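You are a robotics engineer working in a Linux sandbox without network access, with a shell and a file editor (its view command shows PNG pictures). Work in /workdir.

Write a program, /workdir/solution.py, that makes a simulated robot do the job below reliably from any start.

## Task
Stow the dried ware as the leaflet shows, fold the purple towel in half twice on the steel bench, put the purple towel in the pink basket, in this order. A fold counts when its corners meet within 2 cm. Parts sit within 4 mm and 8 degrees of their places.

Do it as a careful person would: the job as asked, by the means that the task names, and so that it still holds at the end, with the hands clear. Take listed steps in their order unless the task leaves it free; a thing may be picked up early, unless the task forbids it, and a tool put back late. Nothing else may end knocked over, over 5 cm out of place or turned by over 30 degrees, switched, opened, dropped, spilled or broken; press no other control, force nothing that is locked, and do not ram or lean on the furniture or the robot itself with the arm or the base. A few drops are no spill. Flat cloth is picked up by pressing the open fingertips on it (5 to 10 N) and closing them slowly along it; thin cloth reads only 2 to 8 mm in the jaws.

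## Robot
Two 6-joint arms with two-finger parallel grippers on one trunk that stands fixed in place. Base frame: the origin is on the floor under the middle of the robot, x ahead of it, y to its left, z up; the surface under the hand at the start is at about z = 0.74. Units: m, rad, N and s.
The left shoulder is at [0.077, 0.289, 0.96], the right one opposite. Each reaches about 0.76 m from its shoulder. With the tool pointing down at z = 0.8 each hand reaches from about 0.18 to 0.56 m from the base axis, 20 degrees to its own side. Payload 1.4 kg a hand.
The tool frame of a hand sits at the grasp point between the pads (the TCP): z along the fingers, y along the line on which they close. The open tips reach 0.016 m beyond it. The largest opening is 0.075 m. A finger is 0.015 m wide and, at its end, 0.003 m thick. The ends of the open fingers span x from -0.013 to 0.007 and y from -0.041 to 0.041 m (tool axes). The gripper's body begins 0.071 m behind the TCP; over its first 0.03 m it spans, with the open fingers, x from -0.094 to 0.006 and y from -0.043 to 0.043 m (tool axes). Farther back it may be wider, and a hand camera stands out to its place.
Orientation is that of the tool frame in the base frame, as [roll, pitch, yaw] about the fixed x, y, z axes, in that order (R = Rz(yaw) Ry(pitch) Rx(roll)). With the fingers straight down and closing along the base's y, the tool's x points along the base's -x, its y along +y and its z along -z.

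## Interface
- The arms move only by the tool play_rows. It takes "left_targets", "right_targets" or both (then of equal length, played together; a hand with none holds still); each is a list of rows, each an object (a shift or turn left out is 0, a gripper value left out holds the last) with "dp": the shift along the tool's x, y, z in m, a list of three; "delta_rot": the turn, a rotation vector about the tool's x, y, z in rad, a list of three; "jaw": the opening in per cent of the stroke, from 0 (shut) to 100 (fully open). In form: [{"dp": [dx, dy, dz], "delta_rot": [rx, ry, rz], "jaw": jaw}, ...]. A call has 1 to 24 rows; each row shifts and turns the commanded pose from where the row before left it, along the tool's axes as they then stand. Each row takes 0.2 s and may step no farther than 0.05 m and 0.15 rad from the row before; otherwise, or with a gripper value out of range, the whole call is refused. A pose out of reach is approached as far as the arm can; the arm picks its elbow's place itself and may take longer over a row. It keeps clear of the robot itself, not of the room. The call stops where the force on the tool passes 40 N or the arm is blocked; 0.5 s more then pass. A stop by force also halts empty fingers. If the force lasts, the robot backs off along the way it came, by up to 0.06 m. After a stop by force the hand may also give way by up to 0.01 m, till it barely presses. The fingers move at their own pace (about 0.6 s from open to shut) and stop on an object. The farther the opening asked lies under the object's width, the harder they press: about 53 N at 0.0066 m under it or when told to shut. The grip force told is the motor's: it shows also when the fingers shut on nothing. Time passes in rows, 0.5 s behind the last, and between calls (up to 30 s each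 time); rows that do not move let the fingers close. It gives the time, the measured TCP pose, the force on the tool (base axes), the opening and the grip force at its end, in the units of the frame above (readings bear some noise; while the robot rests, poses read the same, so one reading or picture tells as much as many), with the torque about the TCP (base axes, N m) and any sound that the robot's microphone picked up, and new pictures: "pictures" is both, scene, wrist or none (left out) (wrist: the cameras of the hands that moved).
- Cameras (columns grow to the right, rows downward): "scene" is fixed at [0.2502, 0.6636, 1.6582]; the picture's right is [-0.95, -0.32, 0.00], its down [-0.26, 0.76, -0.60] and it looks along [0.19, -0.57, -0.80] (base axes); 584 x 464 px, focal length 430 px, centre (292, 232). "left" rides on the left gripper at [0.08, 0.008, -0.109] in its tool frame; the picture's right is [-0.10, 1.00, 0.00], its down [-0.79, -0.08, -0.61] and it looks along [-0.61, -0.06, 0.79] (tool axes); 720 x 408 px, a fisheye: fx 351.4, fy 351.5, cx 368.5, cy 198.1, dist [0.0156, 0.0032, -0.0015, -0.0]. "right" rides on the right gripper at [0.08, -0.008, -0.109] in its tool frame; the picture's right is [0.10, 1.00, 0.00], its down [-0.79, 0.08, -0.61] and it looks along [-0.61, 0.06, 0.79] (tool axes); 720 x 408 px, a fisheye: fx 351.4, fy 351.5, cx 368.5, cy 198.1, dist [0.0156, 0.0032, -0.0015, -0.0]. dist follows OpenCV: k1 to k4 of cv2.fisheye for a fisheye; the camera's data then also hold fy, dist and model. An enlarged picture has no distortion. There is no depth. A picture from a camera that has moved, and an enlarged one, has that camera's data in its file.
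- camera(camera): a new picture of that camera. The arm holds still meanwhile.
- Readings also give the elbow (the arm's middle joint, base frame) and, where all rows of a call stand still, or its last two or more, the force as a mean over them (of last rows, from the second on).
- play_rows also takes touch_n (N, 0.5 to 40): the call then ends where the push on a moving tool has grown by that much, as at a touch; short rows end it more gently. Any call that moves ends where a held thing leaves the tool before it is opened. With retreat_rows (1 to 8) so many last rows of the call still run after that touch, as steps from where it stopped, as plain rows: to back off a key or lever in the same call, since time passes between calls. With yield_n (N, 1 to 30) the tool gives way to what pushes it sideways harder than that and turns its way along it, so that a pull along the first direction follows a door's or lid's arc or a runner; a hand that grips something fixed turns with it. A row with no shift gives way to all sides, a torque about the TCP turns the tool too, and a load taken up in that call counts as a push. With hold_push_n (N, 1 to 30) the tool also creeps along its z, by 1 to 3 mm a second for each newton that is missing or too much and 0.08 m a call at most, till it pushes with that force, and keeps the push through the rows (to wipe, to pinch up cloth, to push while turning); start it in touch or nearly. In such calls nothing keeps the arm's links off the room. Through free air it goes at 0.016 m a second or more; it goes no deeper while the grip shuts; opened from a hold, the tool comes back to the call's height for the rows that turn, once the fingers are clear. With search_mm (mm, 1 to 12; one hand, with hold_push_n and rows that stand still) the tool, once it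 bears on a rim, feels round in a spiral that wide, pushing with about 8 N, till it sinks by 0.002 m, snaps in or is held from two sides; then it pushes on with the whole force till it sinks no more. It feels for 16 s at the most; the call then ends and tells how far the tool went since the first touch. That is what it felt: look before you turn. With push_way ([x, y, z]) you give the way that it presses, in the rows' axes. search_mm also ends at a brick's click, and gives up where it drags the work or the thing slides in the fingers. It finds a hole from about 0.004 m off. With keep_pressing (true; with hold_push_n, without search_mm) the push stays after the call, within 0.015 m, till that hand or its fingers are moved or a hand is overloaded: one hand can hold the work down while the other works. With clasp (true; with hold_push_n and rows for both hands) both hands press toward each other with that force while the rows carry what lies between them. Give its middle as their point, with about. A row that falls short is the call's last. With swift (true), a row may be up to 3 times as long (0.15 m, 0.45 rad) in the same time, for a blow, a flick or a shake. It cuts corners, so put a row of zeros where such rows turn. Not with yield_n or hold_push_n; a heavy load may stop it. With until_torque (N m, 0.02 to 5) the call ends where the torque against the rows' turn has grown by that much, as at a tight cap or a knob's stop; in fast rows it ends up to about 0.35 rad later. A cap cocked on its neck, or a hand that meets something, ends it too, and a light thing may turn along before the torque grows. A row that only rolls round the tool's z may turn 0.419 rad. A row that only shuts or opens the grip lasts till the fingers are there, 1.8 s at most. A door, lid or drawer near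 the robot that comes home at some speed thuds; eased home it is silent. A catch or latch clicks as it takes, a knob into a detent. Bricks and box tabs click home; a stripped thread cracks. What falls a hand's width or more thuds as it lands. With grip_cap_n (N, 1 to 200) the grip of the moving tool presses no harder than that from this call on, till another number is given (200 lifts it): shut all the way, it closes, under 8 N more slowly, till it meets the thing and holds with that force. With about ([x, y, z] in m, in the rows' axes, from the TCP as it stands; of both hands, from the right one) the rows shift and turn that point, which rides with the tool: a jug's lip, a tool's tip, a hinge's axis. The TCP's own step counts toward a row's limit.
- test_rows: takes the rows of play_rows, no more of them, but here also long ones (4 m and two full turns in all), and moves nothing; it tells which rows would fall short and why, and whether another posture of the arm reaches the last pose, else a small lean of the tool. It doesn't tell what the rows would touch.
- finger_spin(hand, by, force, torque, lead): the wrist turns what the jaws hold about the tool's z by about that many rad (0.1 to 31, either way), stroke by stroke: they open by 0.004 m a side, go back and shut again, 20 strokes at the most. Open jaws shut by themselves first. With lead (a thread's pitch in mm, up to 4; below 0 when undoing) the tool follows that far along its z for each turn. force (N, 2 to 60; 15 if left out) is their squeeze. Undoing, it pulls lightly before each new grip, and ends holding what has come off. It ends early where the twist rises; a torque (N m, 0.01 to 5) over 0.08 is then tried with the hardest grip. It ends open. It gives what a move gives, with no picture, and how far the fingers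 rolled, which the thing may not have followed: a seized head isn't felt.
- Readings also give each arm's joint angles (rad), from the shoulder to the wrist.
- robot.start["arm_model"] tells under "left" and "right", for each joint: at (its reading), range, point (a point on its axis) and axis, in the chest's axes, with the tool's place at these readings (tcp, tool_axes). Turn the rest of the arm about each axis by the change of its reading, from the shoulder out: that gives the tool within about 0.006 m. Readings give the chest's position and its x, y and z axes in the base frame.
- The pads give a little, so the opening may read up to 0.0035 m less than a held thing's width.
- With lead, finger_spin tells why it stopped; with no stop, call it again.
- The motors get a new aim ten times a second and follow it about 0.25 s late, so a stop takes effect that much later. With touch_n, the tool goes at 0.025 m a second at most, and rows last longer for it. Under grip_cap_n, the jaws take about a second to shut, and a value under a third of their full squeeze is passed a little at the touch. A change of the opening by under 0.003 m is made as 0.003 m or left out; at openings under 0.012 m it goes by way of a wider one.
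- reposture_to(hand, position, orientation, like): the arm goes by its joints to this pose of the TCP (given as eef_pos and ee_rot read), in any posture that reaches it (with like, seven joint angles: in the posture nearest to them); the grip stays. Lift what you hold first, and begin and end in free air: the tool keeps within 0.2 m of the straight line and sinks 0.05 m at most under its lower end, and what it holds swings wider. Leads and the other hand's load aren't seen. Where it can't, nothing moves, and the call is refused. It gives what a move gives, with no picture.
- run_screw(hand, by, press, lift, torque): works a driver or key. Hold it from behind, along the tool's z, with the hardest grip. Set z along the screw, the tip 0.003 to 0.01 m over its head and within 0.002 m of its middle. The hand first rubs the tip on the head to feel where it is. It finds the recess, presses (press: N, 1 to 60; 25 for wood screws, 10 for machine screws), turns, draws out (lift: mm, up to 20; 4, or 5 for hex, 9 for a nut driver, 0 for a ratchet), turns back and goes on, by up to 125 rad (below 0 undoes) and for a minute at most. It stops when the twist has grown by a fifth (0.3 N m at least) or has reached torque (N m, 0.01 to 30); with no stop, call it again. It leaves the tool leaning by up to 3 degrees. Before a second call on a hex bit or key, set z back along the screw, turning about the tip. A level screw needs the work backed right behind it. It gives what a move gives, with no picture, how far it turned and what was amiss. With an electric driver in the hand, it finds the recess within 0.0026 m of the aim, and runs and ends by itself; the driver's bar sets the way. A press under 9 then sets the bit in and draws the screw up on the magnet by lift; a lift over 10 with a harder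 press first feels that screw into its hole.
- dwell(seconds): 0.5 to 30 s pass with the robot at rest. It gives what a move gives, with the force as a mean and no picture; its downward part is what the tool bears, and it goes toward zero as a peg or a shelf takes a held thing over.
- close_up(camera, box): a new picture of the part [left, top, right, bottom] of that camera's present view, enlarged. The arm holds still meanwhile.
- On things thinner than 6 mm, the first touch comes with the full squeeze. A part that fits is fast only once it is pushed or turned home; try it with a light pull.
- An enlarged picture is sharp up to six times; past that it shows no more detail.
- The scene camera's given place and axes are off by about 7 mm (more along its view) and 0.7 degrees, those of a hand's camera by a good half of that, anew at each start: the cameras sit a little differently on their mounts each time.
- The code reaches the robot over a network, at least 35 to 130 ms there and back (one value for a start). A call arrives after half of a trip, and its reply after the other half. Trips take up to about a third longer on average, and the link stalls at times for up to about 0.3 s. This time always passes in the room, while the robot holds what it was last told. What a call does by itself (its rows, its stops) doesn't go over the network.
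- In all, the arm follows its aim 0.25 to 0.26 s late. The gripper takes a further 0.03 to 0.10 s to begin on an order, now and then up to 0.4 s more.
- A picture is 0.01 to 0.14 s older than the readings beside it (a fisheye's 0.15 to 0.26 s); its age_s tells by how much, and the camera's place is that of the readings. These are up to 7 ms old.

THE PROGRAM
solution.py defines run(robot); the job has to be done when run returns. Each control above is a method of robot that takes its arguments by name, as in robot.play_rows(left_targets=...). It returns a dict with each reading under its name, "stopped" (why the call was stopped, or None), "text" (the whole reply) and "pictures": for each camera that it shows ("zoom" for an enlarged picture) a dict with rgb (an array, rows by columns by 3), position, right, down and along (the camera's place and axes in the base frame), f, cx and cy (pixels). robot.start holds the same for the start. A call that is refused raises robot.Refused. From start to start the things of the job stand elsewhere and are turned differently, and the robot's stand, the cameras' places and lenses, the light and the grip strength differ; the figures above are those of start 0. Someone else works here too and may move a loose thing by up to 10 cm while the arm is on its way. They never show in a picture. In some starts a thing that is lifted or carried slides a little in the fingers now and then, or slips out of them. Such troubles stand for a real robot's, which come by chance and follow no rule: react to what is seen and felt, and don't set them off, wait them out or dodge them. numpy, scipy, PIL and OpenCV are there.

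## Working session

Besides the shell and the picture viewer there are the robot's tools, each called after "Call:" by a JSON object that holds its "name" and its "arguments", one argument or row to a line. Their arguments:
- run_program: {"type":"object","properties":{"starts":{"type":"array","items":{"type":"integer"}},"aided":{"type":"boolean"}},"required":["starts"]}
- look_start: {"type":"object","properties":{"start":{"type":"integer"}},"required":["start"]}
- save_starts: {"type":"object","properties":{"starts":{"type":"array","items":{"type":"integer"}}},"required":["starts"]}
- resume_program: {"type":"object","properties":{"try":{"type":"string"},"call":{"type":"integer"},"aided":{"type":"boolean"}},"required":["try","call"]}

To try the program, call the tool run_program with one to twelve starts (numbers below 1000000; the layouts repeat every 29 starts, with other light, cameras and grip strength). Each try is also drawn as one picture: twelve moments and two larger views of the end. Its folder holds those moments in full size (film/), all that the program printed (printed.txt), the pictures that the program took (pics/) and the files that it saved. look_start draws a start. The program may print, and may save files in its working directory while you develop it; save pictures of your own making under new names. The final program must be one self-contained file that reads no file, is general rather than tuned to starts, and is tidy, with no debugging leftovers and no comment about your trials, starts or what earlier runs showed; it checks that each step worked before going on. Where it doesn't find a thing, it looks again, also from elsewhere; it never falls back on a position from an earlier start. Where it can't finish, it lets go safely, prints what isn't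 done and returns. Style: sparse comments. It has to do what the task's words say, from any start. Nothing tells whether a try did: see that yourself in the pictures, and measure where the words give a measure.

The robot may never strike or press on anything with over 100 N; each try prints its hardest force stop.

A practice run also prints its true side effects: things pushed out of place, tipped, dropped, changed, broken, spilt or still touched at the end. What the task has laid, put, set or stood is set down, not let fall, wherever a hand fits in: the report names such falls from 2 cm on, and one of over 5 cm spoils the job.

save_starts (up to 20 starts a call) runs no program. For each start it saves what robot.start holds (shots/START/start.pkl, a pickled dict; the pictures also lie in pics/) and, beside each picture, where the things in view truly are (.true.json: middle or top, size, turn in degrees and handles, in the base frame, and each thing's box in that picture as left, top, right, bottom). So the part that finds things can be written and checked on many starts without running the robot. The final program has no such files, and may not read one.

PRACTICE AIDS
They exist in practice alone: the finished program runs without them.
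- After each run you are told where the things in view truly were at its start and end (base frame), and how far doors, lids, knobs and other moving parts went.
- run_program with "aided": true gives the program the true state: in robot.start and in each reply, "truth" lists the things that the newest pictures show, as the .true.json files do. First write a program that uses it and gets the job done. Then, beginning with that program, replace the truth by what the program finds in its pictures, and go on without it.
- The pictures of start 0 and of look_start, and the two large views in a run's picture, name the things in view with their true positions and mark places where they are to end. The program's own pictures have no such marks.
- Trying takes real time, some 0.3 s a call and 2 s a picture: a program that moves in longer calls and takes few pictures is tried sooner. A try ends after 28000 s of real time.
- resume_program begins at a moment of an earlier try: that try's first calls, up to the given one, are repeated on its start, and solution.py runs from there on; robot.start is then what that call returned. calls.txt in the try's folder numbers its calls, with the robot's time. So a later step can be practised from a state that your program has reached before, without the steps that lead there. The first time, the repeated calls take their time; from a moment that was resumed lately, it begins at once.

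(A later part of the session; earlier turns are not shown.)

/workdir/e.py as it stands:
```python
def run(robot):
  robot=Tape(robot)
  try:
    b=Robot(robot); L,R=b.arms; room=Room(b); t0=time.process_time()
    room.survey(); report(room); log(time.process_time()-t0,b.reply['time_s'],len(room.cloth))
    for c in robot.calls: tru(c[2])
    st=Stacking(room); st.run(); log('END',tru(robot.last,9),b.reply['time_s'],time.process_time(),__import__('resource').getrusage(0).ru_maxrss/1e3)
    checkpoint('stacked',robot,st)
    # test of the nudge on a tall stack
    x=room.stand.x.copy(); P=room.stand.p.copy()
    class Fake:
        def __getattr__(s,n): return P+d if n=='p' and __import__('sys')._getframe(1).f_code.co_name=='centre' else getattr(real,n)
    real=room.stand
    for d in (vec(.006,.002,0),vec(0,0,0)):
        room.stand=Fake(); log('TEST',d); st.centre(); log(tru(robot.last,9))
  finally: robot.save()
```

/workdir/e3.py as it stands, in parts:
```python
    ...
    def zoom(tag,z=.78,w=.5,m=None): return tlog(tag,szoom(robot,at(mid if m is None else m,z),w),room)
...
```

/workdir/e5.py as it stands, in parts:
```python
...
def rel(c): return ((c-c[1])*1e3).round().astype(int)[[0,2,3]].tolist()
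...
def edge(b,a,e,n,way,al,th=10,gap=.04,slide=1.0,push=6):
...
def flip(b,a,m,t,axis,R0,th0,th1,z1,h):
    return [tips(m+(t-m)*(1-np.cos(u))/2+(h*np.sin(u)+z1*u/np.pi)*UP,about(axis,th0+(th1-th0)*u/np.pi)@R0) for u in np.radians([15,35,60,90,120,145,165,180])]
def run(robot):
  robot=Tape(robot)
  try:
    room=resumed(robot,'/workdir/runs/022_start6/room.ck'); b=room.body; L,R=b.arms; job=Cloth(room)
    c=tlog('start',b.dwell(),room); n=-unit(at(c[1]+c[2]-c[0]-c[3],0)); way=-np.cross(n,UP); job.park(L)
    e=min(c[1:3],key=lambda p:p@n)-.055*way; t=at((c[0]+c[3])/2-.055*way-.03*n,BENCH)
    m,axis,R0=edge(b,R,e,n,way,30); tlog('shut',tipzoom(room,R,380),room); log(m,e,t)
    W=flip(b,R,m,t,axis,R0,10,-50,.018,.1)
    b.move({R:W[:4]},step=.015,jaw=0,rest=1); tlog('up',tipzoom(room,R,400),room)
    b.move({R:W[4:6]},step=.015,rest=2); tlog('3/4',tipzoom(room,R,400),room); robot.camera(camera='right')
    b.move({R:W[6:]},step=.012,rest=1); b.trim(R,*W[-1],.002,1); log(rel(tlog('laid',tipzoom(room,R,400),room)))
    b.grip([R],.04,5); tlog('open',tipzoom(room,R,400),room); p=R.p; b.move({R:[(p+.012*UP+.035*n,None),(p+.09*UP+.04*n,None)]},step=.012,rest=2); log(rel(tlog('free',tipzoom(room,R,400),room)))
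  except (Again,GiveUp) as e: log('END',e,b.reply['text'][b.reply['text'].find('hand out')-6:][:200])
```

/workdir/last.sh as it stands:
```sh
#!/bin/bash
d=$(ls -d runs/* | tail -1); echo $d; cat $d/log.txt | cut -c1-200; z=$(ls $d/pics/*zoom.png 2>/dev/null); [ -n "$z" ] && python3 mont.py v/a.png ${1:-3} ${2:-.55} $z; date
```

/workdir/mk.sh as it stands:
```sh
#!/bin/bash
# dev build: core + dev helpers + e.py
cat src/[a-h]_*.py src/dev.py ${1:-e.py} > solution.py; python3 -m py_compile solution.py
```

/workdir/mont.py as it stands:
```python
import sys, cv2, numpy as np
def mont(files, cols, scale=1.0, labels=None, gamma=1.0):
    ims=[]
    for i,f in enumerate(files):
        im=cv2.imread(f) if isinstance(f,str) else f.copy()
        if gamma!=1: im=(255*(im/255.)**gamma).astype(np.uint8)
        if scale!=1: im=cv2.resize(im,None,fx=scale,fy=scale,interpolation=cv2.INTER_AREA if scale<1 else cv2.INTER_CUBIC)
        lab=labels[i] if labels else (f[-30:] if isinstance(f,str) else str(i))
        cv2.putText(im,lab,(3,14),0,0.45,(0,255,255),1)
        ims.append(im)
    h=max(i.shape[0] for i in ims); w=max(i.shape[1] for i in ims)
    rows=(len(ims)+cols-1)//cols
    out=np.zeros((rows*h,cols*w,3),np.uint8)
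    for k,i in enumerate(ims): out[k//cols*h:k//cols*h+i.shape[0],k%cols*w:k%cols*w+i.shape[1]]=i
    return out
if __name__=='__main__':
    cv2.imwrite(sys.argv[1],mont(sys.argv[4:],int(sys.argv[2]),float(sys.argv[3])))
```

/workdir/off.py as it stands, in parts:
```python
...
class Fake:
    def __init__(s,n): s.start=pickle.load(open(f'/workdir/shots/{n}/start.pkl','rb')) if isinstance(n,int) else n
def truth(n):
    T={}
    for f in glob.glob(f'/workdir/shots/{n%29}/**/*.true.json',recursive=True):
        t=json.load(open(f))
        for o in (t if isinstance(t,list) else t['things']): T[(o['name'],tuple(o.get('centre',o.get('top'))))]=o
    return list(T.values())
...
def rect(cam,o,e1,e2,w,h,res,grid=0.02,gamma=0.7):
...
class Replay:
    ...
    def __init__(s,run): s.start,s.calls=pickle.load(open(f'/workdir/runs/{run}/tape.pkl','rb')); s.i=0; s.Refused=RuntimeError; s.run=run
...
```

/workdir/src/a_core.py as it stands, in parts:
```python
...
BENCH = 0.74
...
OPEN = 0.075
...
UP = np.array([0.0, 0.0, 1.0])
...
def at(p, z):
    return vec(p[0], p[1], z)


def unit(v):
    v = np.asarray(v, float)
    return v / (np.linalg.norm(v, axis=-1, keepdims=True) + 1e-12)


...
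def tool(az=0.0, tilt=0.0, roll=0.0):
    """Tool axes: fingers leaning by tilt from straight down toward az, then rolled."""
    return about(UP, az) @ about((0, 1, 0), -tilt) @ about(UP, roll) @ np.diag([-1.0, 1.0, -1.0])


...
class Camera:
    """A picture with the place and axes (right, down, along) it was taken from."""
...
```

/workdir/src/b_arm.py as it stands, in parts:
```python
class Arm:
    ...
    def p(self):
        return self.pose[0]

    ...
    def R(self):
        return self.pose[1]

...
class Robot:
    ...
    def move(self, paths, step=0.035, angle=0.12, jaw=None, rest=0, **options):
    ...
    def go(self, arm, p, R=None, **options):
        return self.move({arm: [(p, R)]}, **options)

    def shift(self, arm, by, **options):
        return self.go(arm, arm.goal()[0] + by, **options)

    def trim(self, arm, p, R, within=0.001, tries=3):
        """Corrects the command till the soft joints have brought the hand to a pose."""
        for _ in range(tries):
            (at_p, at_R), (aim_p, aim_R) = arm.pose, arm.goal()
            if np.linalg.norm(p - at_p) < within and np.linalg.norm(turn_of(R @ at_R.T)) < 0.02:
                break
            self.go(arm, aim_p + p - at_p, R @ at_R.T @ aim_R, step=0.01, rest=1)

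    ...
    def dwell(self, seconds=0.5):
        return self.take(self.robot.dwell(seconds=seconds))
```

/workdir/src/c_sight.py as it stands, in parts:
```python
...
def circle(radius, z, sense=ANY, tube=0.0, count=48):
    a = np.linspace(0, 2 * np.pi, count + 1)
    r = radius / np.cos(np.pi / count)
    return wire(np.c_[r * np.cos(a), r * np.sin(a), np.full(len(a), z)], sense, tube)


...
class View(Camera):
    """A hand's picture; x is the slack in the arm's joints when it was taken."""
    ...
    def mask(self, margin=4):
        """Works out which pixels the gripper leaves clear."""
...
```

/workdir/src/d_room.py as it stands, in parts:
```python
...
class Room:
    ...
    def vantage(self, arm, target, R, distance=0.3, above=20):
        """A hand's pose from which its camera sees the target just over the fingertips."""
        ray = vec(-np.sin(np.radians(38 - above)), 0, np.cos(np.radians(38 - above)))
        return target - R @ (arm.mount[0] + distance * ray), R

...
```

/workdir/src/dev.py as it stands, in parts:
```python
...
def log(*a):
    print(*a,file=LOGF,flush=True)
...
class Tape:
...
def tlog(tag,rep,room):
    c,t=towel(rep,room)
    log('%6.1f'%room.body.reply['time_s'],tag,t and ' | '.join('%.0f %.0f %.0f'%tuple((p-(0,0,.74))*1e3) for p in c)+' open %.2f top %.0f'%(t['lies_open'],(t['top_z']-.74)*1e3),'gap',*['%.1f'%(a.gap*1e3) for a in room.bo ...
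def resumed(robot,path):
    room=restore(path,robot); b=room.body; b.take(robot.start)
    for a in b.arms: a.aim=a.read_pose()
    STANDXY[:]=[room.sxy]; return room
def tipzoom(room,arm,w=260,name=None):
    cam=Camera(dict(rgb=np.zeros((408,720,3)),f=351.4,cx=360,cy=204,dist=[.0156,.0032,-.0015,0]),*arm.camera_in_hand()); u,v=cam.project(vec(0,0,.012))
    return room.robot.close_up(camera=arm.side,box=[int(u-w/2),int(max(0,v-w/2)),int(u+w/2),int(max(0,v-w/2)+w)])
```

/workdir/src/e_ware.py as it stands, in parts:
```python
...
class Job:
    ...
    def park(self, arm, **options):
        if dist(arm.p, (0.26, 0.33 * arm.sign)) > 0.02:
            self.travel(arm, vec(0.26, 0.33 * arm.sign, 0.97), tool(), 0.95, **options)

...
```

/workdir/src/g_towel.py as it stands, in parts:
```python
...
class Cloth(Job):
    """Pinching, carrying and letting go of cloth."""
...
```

Call:
{"name": "resume_program", "arguments": {
  "try": "022_start6",
  "call": 41,
  "aided": true
}}

```text
start 6: the program ran to its end; ended at 96 s after 20 calls; force stops 0; side effects: none; picture: runs/031_start6/film.png
truly, at the start (base frame, m): ware stand middle [0.645, -0.031, 0.881], turned -90.0 degrees; large nesting basin middle [0.472, -0.482, 0.773], turned -90.0 degrees; small nesting basin middle [0.315, -0.345, 0.77], turned -90.0 degrees; blue-rimmed rice bowl middle [0.4, 0.36, 0.771], turned -90.0 degrees; blue-rimmed rice bowl middle [0.289, 0.461, 0.771], turned -90.0 degrees; blue-rimmed rice bowl middle [0.289, 0.259, 0.771], turned -90.0 degrees; blue-rimmed rice bowl middle [0.511, 0.461, 0.771], turned -90.0 degrees; blue-rimmed rice bowl middle [0.511, 0.259, 0.771], turned -90.0 degrees; blue-rimmed rice bowl middle [0.29, -0.518, 0.771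], turned -90.0 degrees; short ladle middle [0.648, -0.424, 0.753], turned -87.0 degrees; short ladle middle [0.706, -0.461, 0.753], turned 93.0 degrees; short ladle middle [0.76, -0.417, 0.753], turned -87.0 degrees; purple towel middle [0.362, -0.038, 0.755], its own corners [[0.415, -0.078, 0.741], [0.387, 0.018, 0.741], [0.278, 0.054, 0.742], [0.32, -0.194, 0.745]], 45% lying open; steel bench top [0.62, -0.23, 0.74], turned -90.0 degrees; ware basket top [0.689, 0.322, 0.744], turned -91.0 degrees; blue draining tray middle [0.4, 0.36, 0.745], turned -90.0 degrees
truly, at the end (base frame, m): ware stand middle [0.645, -0.031, 0.881], turned -90.0 degrees; large nesting basin middle [0.472, -0.482, 0.773], turned -90.0 degrees; small nesting basin middle [0.314, -0.347, 0.77], turned -92.0 degrees; blue-rimmed rice bowl middle [0.4, 0.36, 0.771], turned -90.0 degrees; blue-rimmed rice bowl middle [0.289, 0.461, 0.771], turned -90.0 degrees; blue-rimmed rice bowl middle [0.289, 0.259, 0.771], turned -90.0 degrees; blue-rimmed rice bowl middle [0.511, 0.461, 0.771], turned -90.0 degrees; blue-rimmed rice bowl middle [0.511, 0.259, 0.771], turned -90.0 degrees; blue-rimmed rice bowl middle [0.29, -0.518, 0.771], turned -90.0 degrees; short ladle middle [0.648, -0.424, 0.753], turned -87.0 degrees; short ladle middle [0.706, -0.461, 0.753], turned 93.0 degrees; short ladle middle [0.76, -0.417, 0.753], turned -87.0 degrees; purple towel middle [0.392, -0.145, 0.75], its own corners [[0.465, -0.208, 0.742], [0.44, -0.211, 0.757], [0.432, -0.233, 0.743], [0.459, -0.208, 0.75]], 28% lying open; steel bench top [0.62, -0.23, 0.74], turned -90.0 degrees; ware basket top [0.689, 0.322, 0.744], turned -91.0 degrees; blue draining tray middle [0.4, -0.42, 0.745], turned -90.0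 degrees
```

```bash
cd /workdir && ./last.sh 3 .42; d=$(ls -d runs/* | tail -1); python3 mont.py v/a.png 4 .42 $d/pics/*zoom.png $(ls $d/pics/*right.png | tail -1)
```

```text
runs/031_start6
  69.9 start 455 -187 2 | 438 87 3 | 435 78 15 | 448 -188 10 open 0.51 top 20 gap 74.9 74.6
   down [ 0.4 -2.   3.7]
  81.0 shut 453 -186 2 | 431 87 3 | 435 84 18 | 446 -187 10 open 0.50 top 18 gap 74.9 3.1
[0.3957 0.06   0.74  ] [0.3835 0.0842 0.743 ] [ 0.3954 -0.1604  0.74  ]
  84.5 up 453 -188 2 | 433 -28 88 | 444 -56 104 | 446 -189 10 open 0.33 top 111 gap 74.9 2.9
  87.2 3/4 453 -188 2 | 432 -120 58 | 442 -155 65 | 446 -189 10 open 0.26 top 82 gap 74.9 2.9
  90.4 laid 459 -178 2 | 423 -153 37 | 432 -186 30 | 452 -179 10 open 0.25 top 56 gap 74.9 2.9
[[36, -25, -35], [9, -33, -7], [29, -26, -27]]
  92.3 open 460 -180 2 | 428 -152 43 | 432 -183 30 | 453 -181 10 open 0.25 top 66 gap 74.9 39.5
  95.6 free 456 -208 2 | 431 -211 17 | 423 -233 3 | 450 -208 10 open 0.28 top 52 gap 74.9 40.0
[[25, 3, -15], [-8, -22, -14], [19, 3, -7]]
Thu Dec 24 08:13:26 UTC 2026
```

View /workdir/v/a.png

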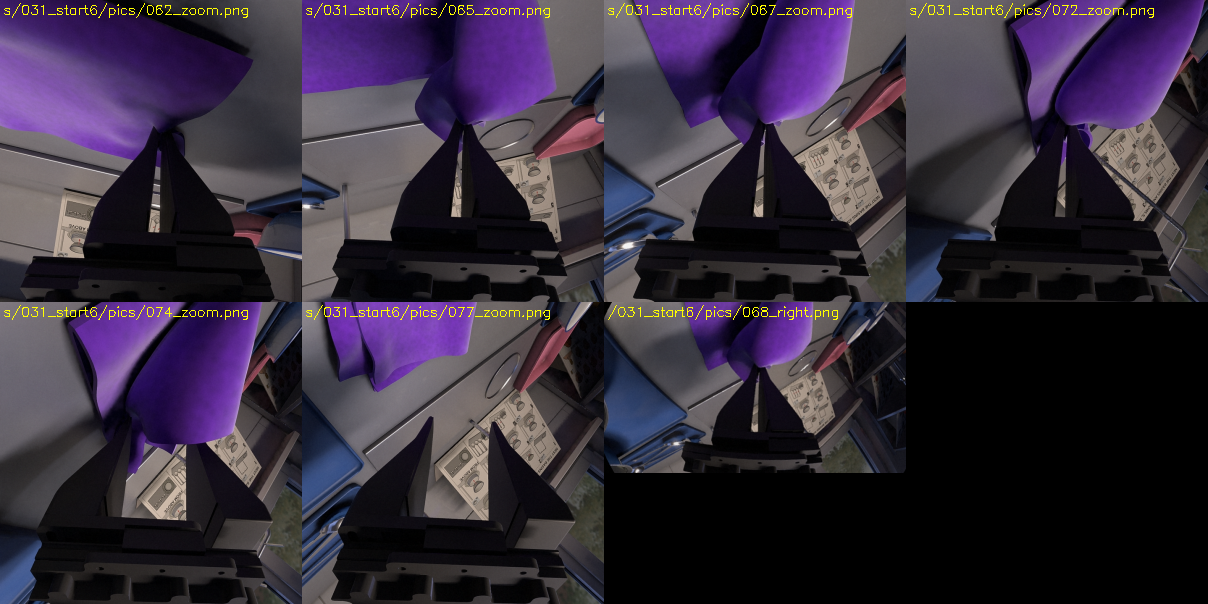

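```bash
cd /workdir
python3 - <<'E'
open('/workdir/e5.py','w').write(open('/workdir/e5lib.py').read()+'''def run(robot):
  robot=Tape(robot)
  try:
    room=resumed(robot,'/workdir/runs/022_start6/room.ck'); b=room.body; L,R=b.arms; job=Cloth(room)
    c=tlog('start',b.dwell(),room); n=-unit(at(c[1]+c[2]-c[0]-c[3],0)); way=-np.cross(n,UP); job.park(L); AL=.022
    e=min(c[1:3],key=lambda p:p@n)-AL*way
    m,axis,R0=edge(b,R,e,n,way,34,th=7,gap=.05,slide=.3,push=8); c=tlog('shut',tipzoom(room,R,380),room)
    t=at((c[0]+c[3])/2-AL*way-.036*n,BENCH); log(m,e,t)
    W=flip(b,R,m,t,axis,R0,7,-40,.024,.095)
    b.move({R:W[:4]},step=.015,jaw=0,rest=1); tlog('up',tipzoom(room,R,400),room)
    b.move({R:W[4:6]},step=.015,rest=2); tlog('3/4',tipzoom(room,R,400),room)
    b.move({R:W[6:]},step=.012,rest=1); b.trim(R,*W[-1],.002,1); log(rel(tlog('laid',tipzoom(room,R,400),room))); robot.camera(camera='right')
    b.shift(R,.012*UP,jaw=.04,step=.003); tlog('open',tipzoom(room,R,400),room); p=R.p; b.move({R:[(p+.005*UP+.035*n,None),(p+.09*UP+.04*n,None)]},step=.012,rest=2); log(rel(tlog('free',tipzoom(room,R,400),room)))
    b.go(R,*room.vantage(R,t-.04*way-.03*n,tool(20,5),.25),jaw=OPEN,rest=2); robot.camera(camera='right')
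  except (Again,GiveUp) as e: log('END',e,b.reply['text'][b.reply['text'].find('hand out')-6:][:200])
''')
E
./mk.sh e5.py; cat > last.sh <<'E'
#!/bin/bash
d=$(ls -d runs/* | tail -1); echo $d; cat $d/log.txt | cut -c1-200; python3 mont.py v/a.png ${1:-4} ${2:-.42} $d/pics/*zoom.png $(ls $d/pics/*right.png $d/pics/*left.png | sort | tail -${3:-2}); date
E
```

```text
(no output)
```

Call:
{"name": "resume_program", "arguments": {
  "try": "022_start6",
  "call": 41,
  "aided": true
}}

```text
start 6: the program ran to its end; ended at 101 s after 22 calls; force stops 0; side effects: none; picture: runs/032_start6/film.png
truly, at the start (base frame, m): ware stand middle [0.645, -0.031, 0.881], turned -90.0 degrees; large nesting basin middle [0.472, -0.482, 0.773], turned -90.0 degrees; small nesting basin middle [0.315, -0.345, 0.77], turned -90.0 degrees; blue-rimmed rice bowl middle [0.4, 0.36, 0.771], turned -90.0 degrees; blue-rimmed rice bowl middle [0.289, 0.461, 0.771], turned -90.0 degrees; blue-rimmed rice bowl middle [0.289, 0.259, 0.771], turned -90.0 degrees; blue-rimmed rice bowl middle [0.511, 0.461, 0.771], turned -90.0 degrees; blue-rimmed rice bowl middle [0.511, 0.259, 0.771], turned -90.0 degrees; blue-rimmed rice bowl middle [0.29, -0.518, 0.771], turned -90.0 degrees; short ladle middle [0.648, -0.424, 0.753], turned -87.0 degrees; short ladle middle [0.706, -0.461, 0.753], turned 93.0 degrees; short ladle middle [0.76, -0.417, 0.753], turned -87.0 degrees; purple towel middle [0.362, -0.038, 0.755], its own corners [[0.415, -0.078, 0.741], [0.387, 0.018, 0.741], [0.278, 0.054, 0.742], [0.32, -0.194, 0.745]], 45% lying open; steel bench top [0.62, -0.23, 0.74], turned -90.0 degrees; ware basket top [0.689, 0.322, 0.744], turned -91.0 degrees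; blue draining tray middle [0.4, 0.36, 0.745], turned -90.0 degrees
truly, at the end (base frame, m): ware stand middle [0.645, -0.031, 0.881], turned -90.0 degrees; large nesting basin middle [0.472, -0.482, 0.773], turned -90.0 degrees; small nesting basin middle [0.315, -0.345, 0.77], turned -90.0 degrees; blue-rimmed rice bowl middle [0.4, 0.36, 0.771], turned -90.0 degrees; blue-rimmed rice bowl middle [0.289, 0.461, 0.771], turned -90.0 degrees; blue-rimmed rice bowl middle [0.289, 0.259, 0.771], turned -90.0 degrees; blue-rimmed rice bowl middle [0.511, 0.461, 0.771], turned -90.0 degrees; blue-rimmed rice bowl middle [0.511, 0.259, 0.771], turned -90.0 degrees; blue-rimmed rice bowl middle [0.29, -0.518, 0.771], turned -90.0 degrees; short ladle middle [0.648, -0.424, 0.753], turned -87.0 degrees; short ladle middle [0.706, -0.461, 0.753], turned 93.0 degrees; short ladle middle [0.76, -0.417, 0.753], turned -87.0 degrees; purple towel middle [0.396, -0.116, 0.748], its own corners [[0.468, -0.178, 0.742], [0.463, -0.175, 0.759], [0.457, -0.181, 0.749], [0.463, -0.18, 0.746]], 27% lying open; steel bench top [0.62, -0.23, 0.74], turned -90.0 degrees; ware basket top [0.689, 0.322, 0.744], turned -91.0 degrees; blue draining tray middle [0.4, 0.36, 0.745], turned -90.0 degrees
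```

```bash
cd /workdir && ./last.sh
```

```text
runs/032_start6
  69.9 start 455 -187 2 | 438 87 3 | 435 78 15 | 448 -188 10 open 0.51 top 20 gap 74.9 74.6
   down [-0.7 -1.2  2. ]
  83.8 shut 457 -178 2 | 442 85 7 | 452 64 19 | 450 -180 10 open 0.50 top 25 gap 74.9 3.6
[0.4308 0.0649 0.74  ] [0.4165 0.086  0.743 ] [ 0.43   -0.1441  0.74  ]
  87.3 up 457 -178 2 | 443 -28 97 | 453 -53 103 | 450 -180 10 open 0.35 top 115 gap 74.9 3.4
  89.8 3/4 457 -178 2 | 441 -116 71 | 451 -141 69 | 450 -180 10 open 0.27 top 86 gap 74.9 3.4
  92.8 laid 460 -175 2 | 442 -132 30 | 453 -157 25 | 454 -177 6 open 0.26 top 51 gap 74.9 3.4
[[18, -43, -28], [11, -25, -5], [12, -45, -24]]
  94.4 open 459 -178 2 | 449 -161 42 | 445 -170 35 | 454 -180 7 open 0.27 top 42 gap 74.9 40.6
  97.9 free 459 -178 2 | 454 -175 19 | 448 -181 9 | 454 -180 6 open 0.27 top 29 gap 74.9 40.6
[[5, -3, -17], [-6, -6, -10], [0, -5, -13]]
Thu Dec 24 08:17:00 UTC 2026ls: cannot access 'runs/032_start6/pics/*left.png': No such file or directory
```

View /workdir/v/a.png

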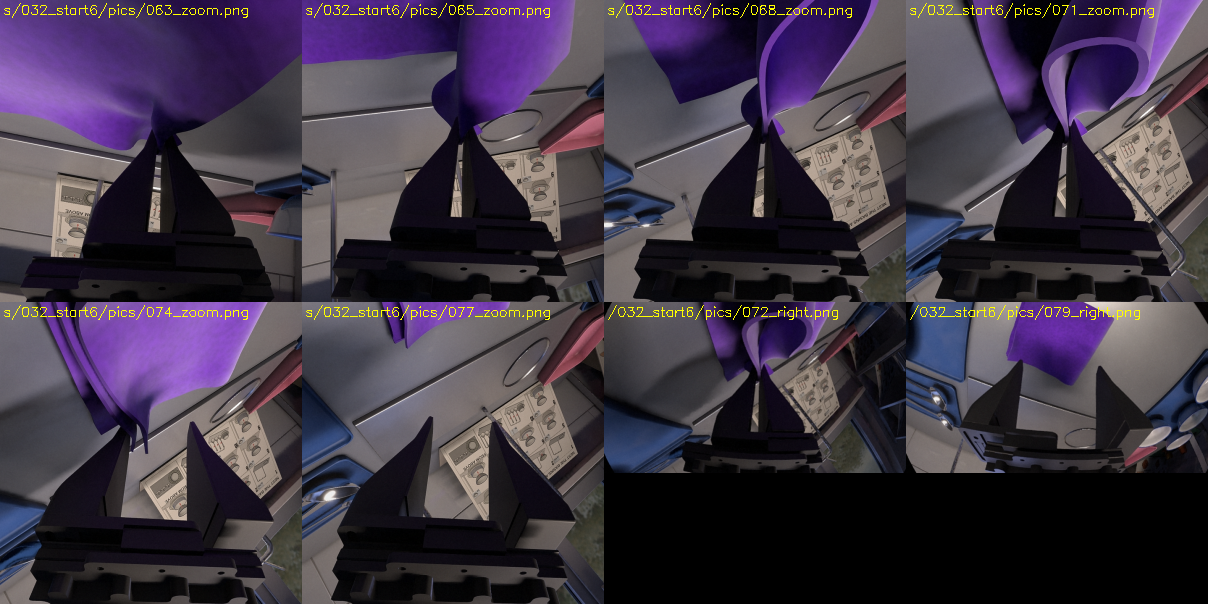

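```bash
cd /workdir
cat > t31.py <<'E'
from off import *
def load(run):
    out=[]
    for s in pickle.load(open(f'runs/{run}/shots.pkl','rb')):
        v=View.__new__(View); Camera.__init__(v,s['data'],s['p'],s['R']); v.hand,v.gap,v.zoom=s['hand'],s['gap'],1; v.mask(); v.tag,v.truth=s['tag'],s['truth']; out.append(v)
    return out
if __name__=='__main__':
  ims=[]
  for run in ('022_start1','022_start3','022_start9','020_start0','020_start4','018_start2'):
    V=load(run); print(run,[v.tag for v in V])
    for v in V[:2]:
        m=v.truth.mean(0); im=rect(v,(m[0]+.17,m[1]+.2,.743),(0,-1,0),(-1,0,0),.4,.32,.00133,0,1)
        for c in v.truth: cv2.circle(im,(int((m[1]+.2-c[1])/.00133),int((m[0]+.17-c[0])/.00133)),3,(0,255,0),1)
        ims.append(im)
  cv2.imwrite('v/a.png',mont(ims,4))
E
python3 t31.py
```

```text
022_start1 ['start', 'start', 'held', 'held', 'fold1', 'fold1', 'fold2', 'fold2']
022_start3 ['start', 'start', 'spread', 'spread']
022_start9 ['start', 'start', 'spread', 'spread', 'fold1', 'fold1', 'fold2', 'fold2']
020_start0 ['start', 'start']
020_start4 ['start', 'start']
018_start2 ['start', 'start']
```

View /workdir/v/a.png

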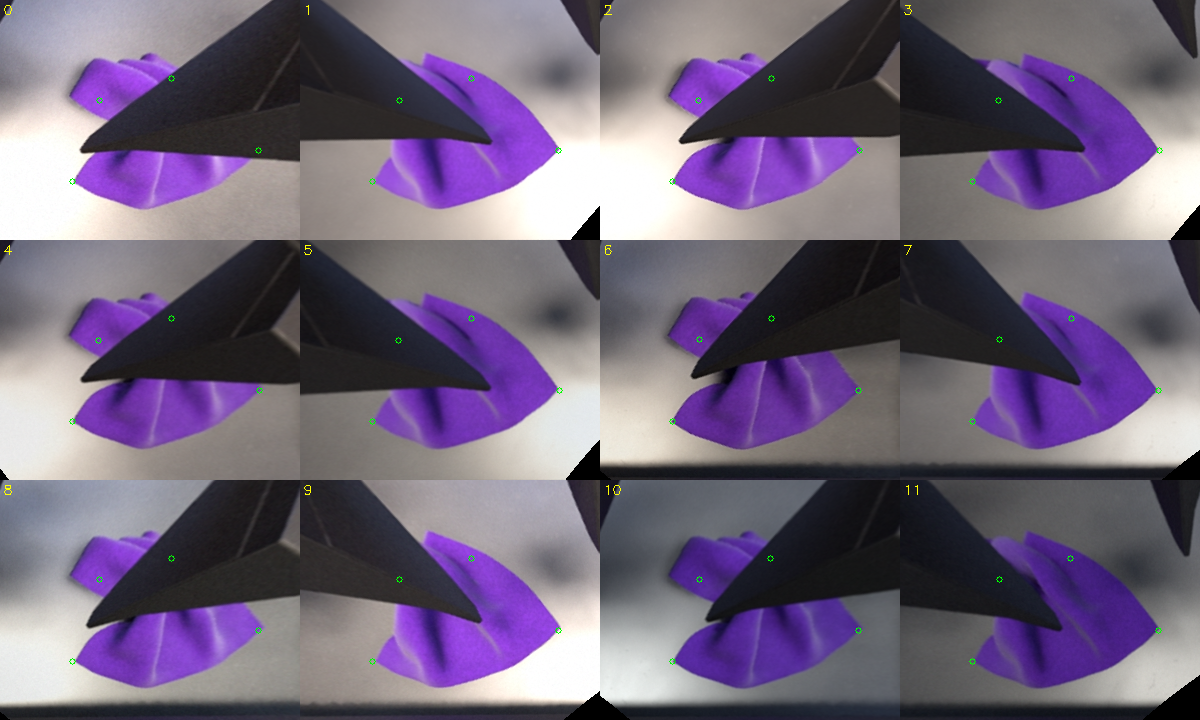

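```bash
cd /workdir; ls; wc -l src/*.py e*.py; cat mk.sh; cat last.sh
```

```text
__pycache__
basin_cases.pkl
basin_views.pkl
cal1.py
cal2.py
cal3.py
cal4.py
cals.pkl
e.py
e1.py
e2.py
e3.py
e4.py
e5.py
e5lib.py
kin.py
lad.py
ladle.npy
last.sh
mk.sh
mkroom.py
mont.py
off.py
pics
runs
shots
solution.py
src
start0
t1.py
t10.py
t11.py
t11b.py
t12.py
t13.py
t14.py
t15.py
t16.py
t17.py
t18.py
t19.py
t2.py
t20.py
t21.py
t22.py
t23.py
t24.py
t25.py
t26.py
t27.py
t28.py
t29.py
t3.py
t30.py
t31.py
t4.py
t5.py
t6.py
t7.py
t8.py
t9.py
v
v009_0.pkl
v009_1.pkl
v009_21.pkl
v009_3.pkl
var
   177 src/a_core.py
   206 src/b_arm.py
   427 src/c_sight.py
   243 src/d_room.py
    97 src/dev.py
   400 src/e_ware.py
   334 src/f_ladles.py
    92 src/g_towel.py
    55 src/x0.py
    16 e.py
    17 e1.py
     9 e2.py
    66 e3.py
    21 e4.py
    50 e5.py
    35 e5lib.py
  2245 total
#!/bin/bash
# dev build: core + dev helpers + e.py
cat src/[a-h]_*.py src/dev.py ${1:-e.py} > solution.py; python3 -m py_compile solution.py
#!/bin/bash
d=$(ls -d runs/* | tail -1); echo $d; cat $d/log.txt | cut -c1-200; python3 mont.py v/a.png ${1:-4} ${2:-.42} $d/pics/*zoom.png $(ls $d/pics/*right.png $d/pics/*left.png | sort | tail -${3:-2}); date
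```

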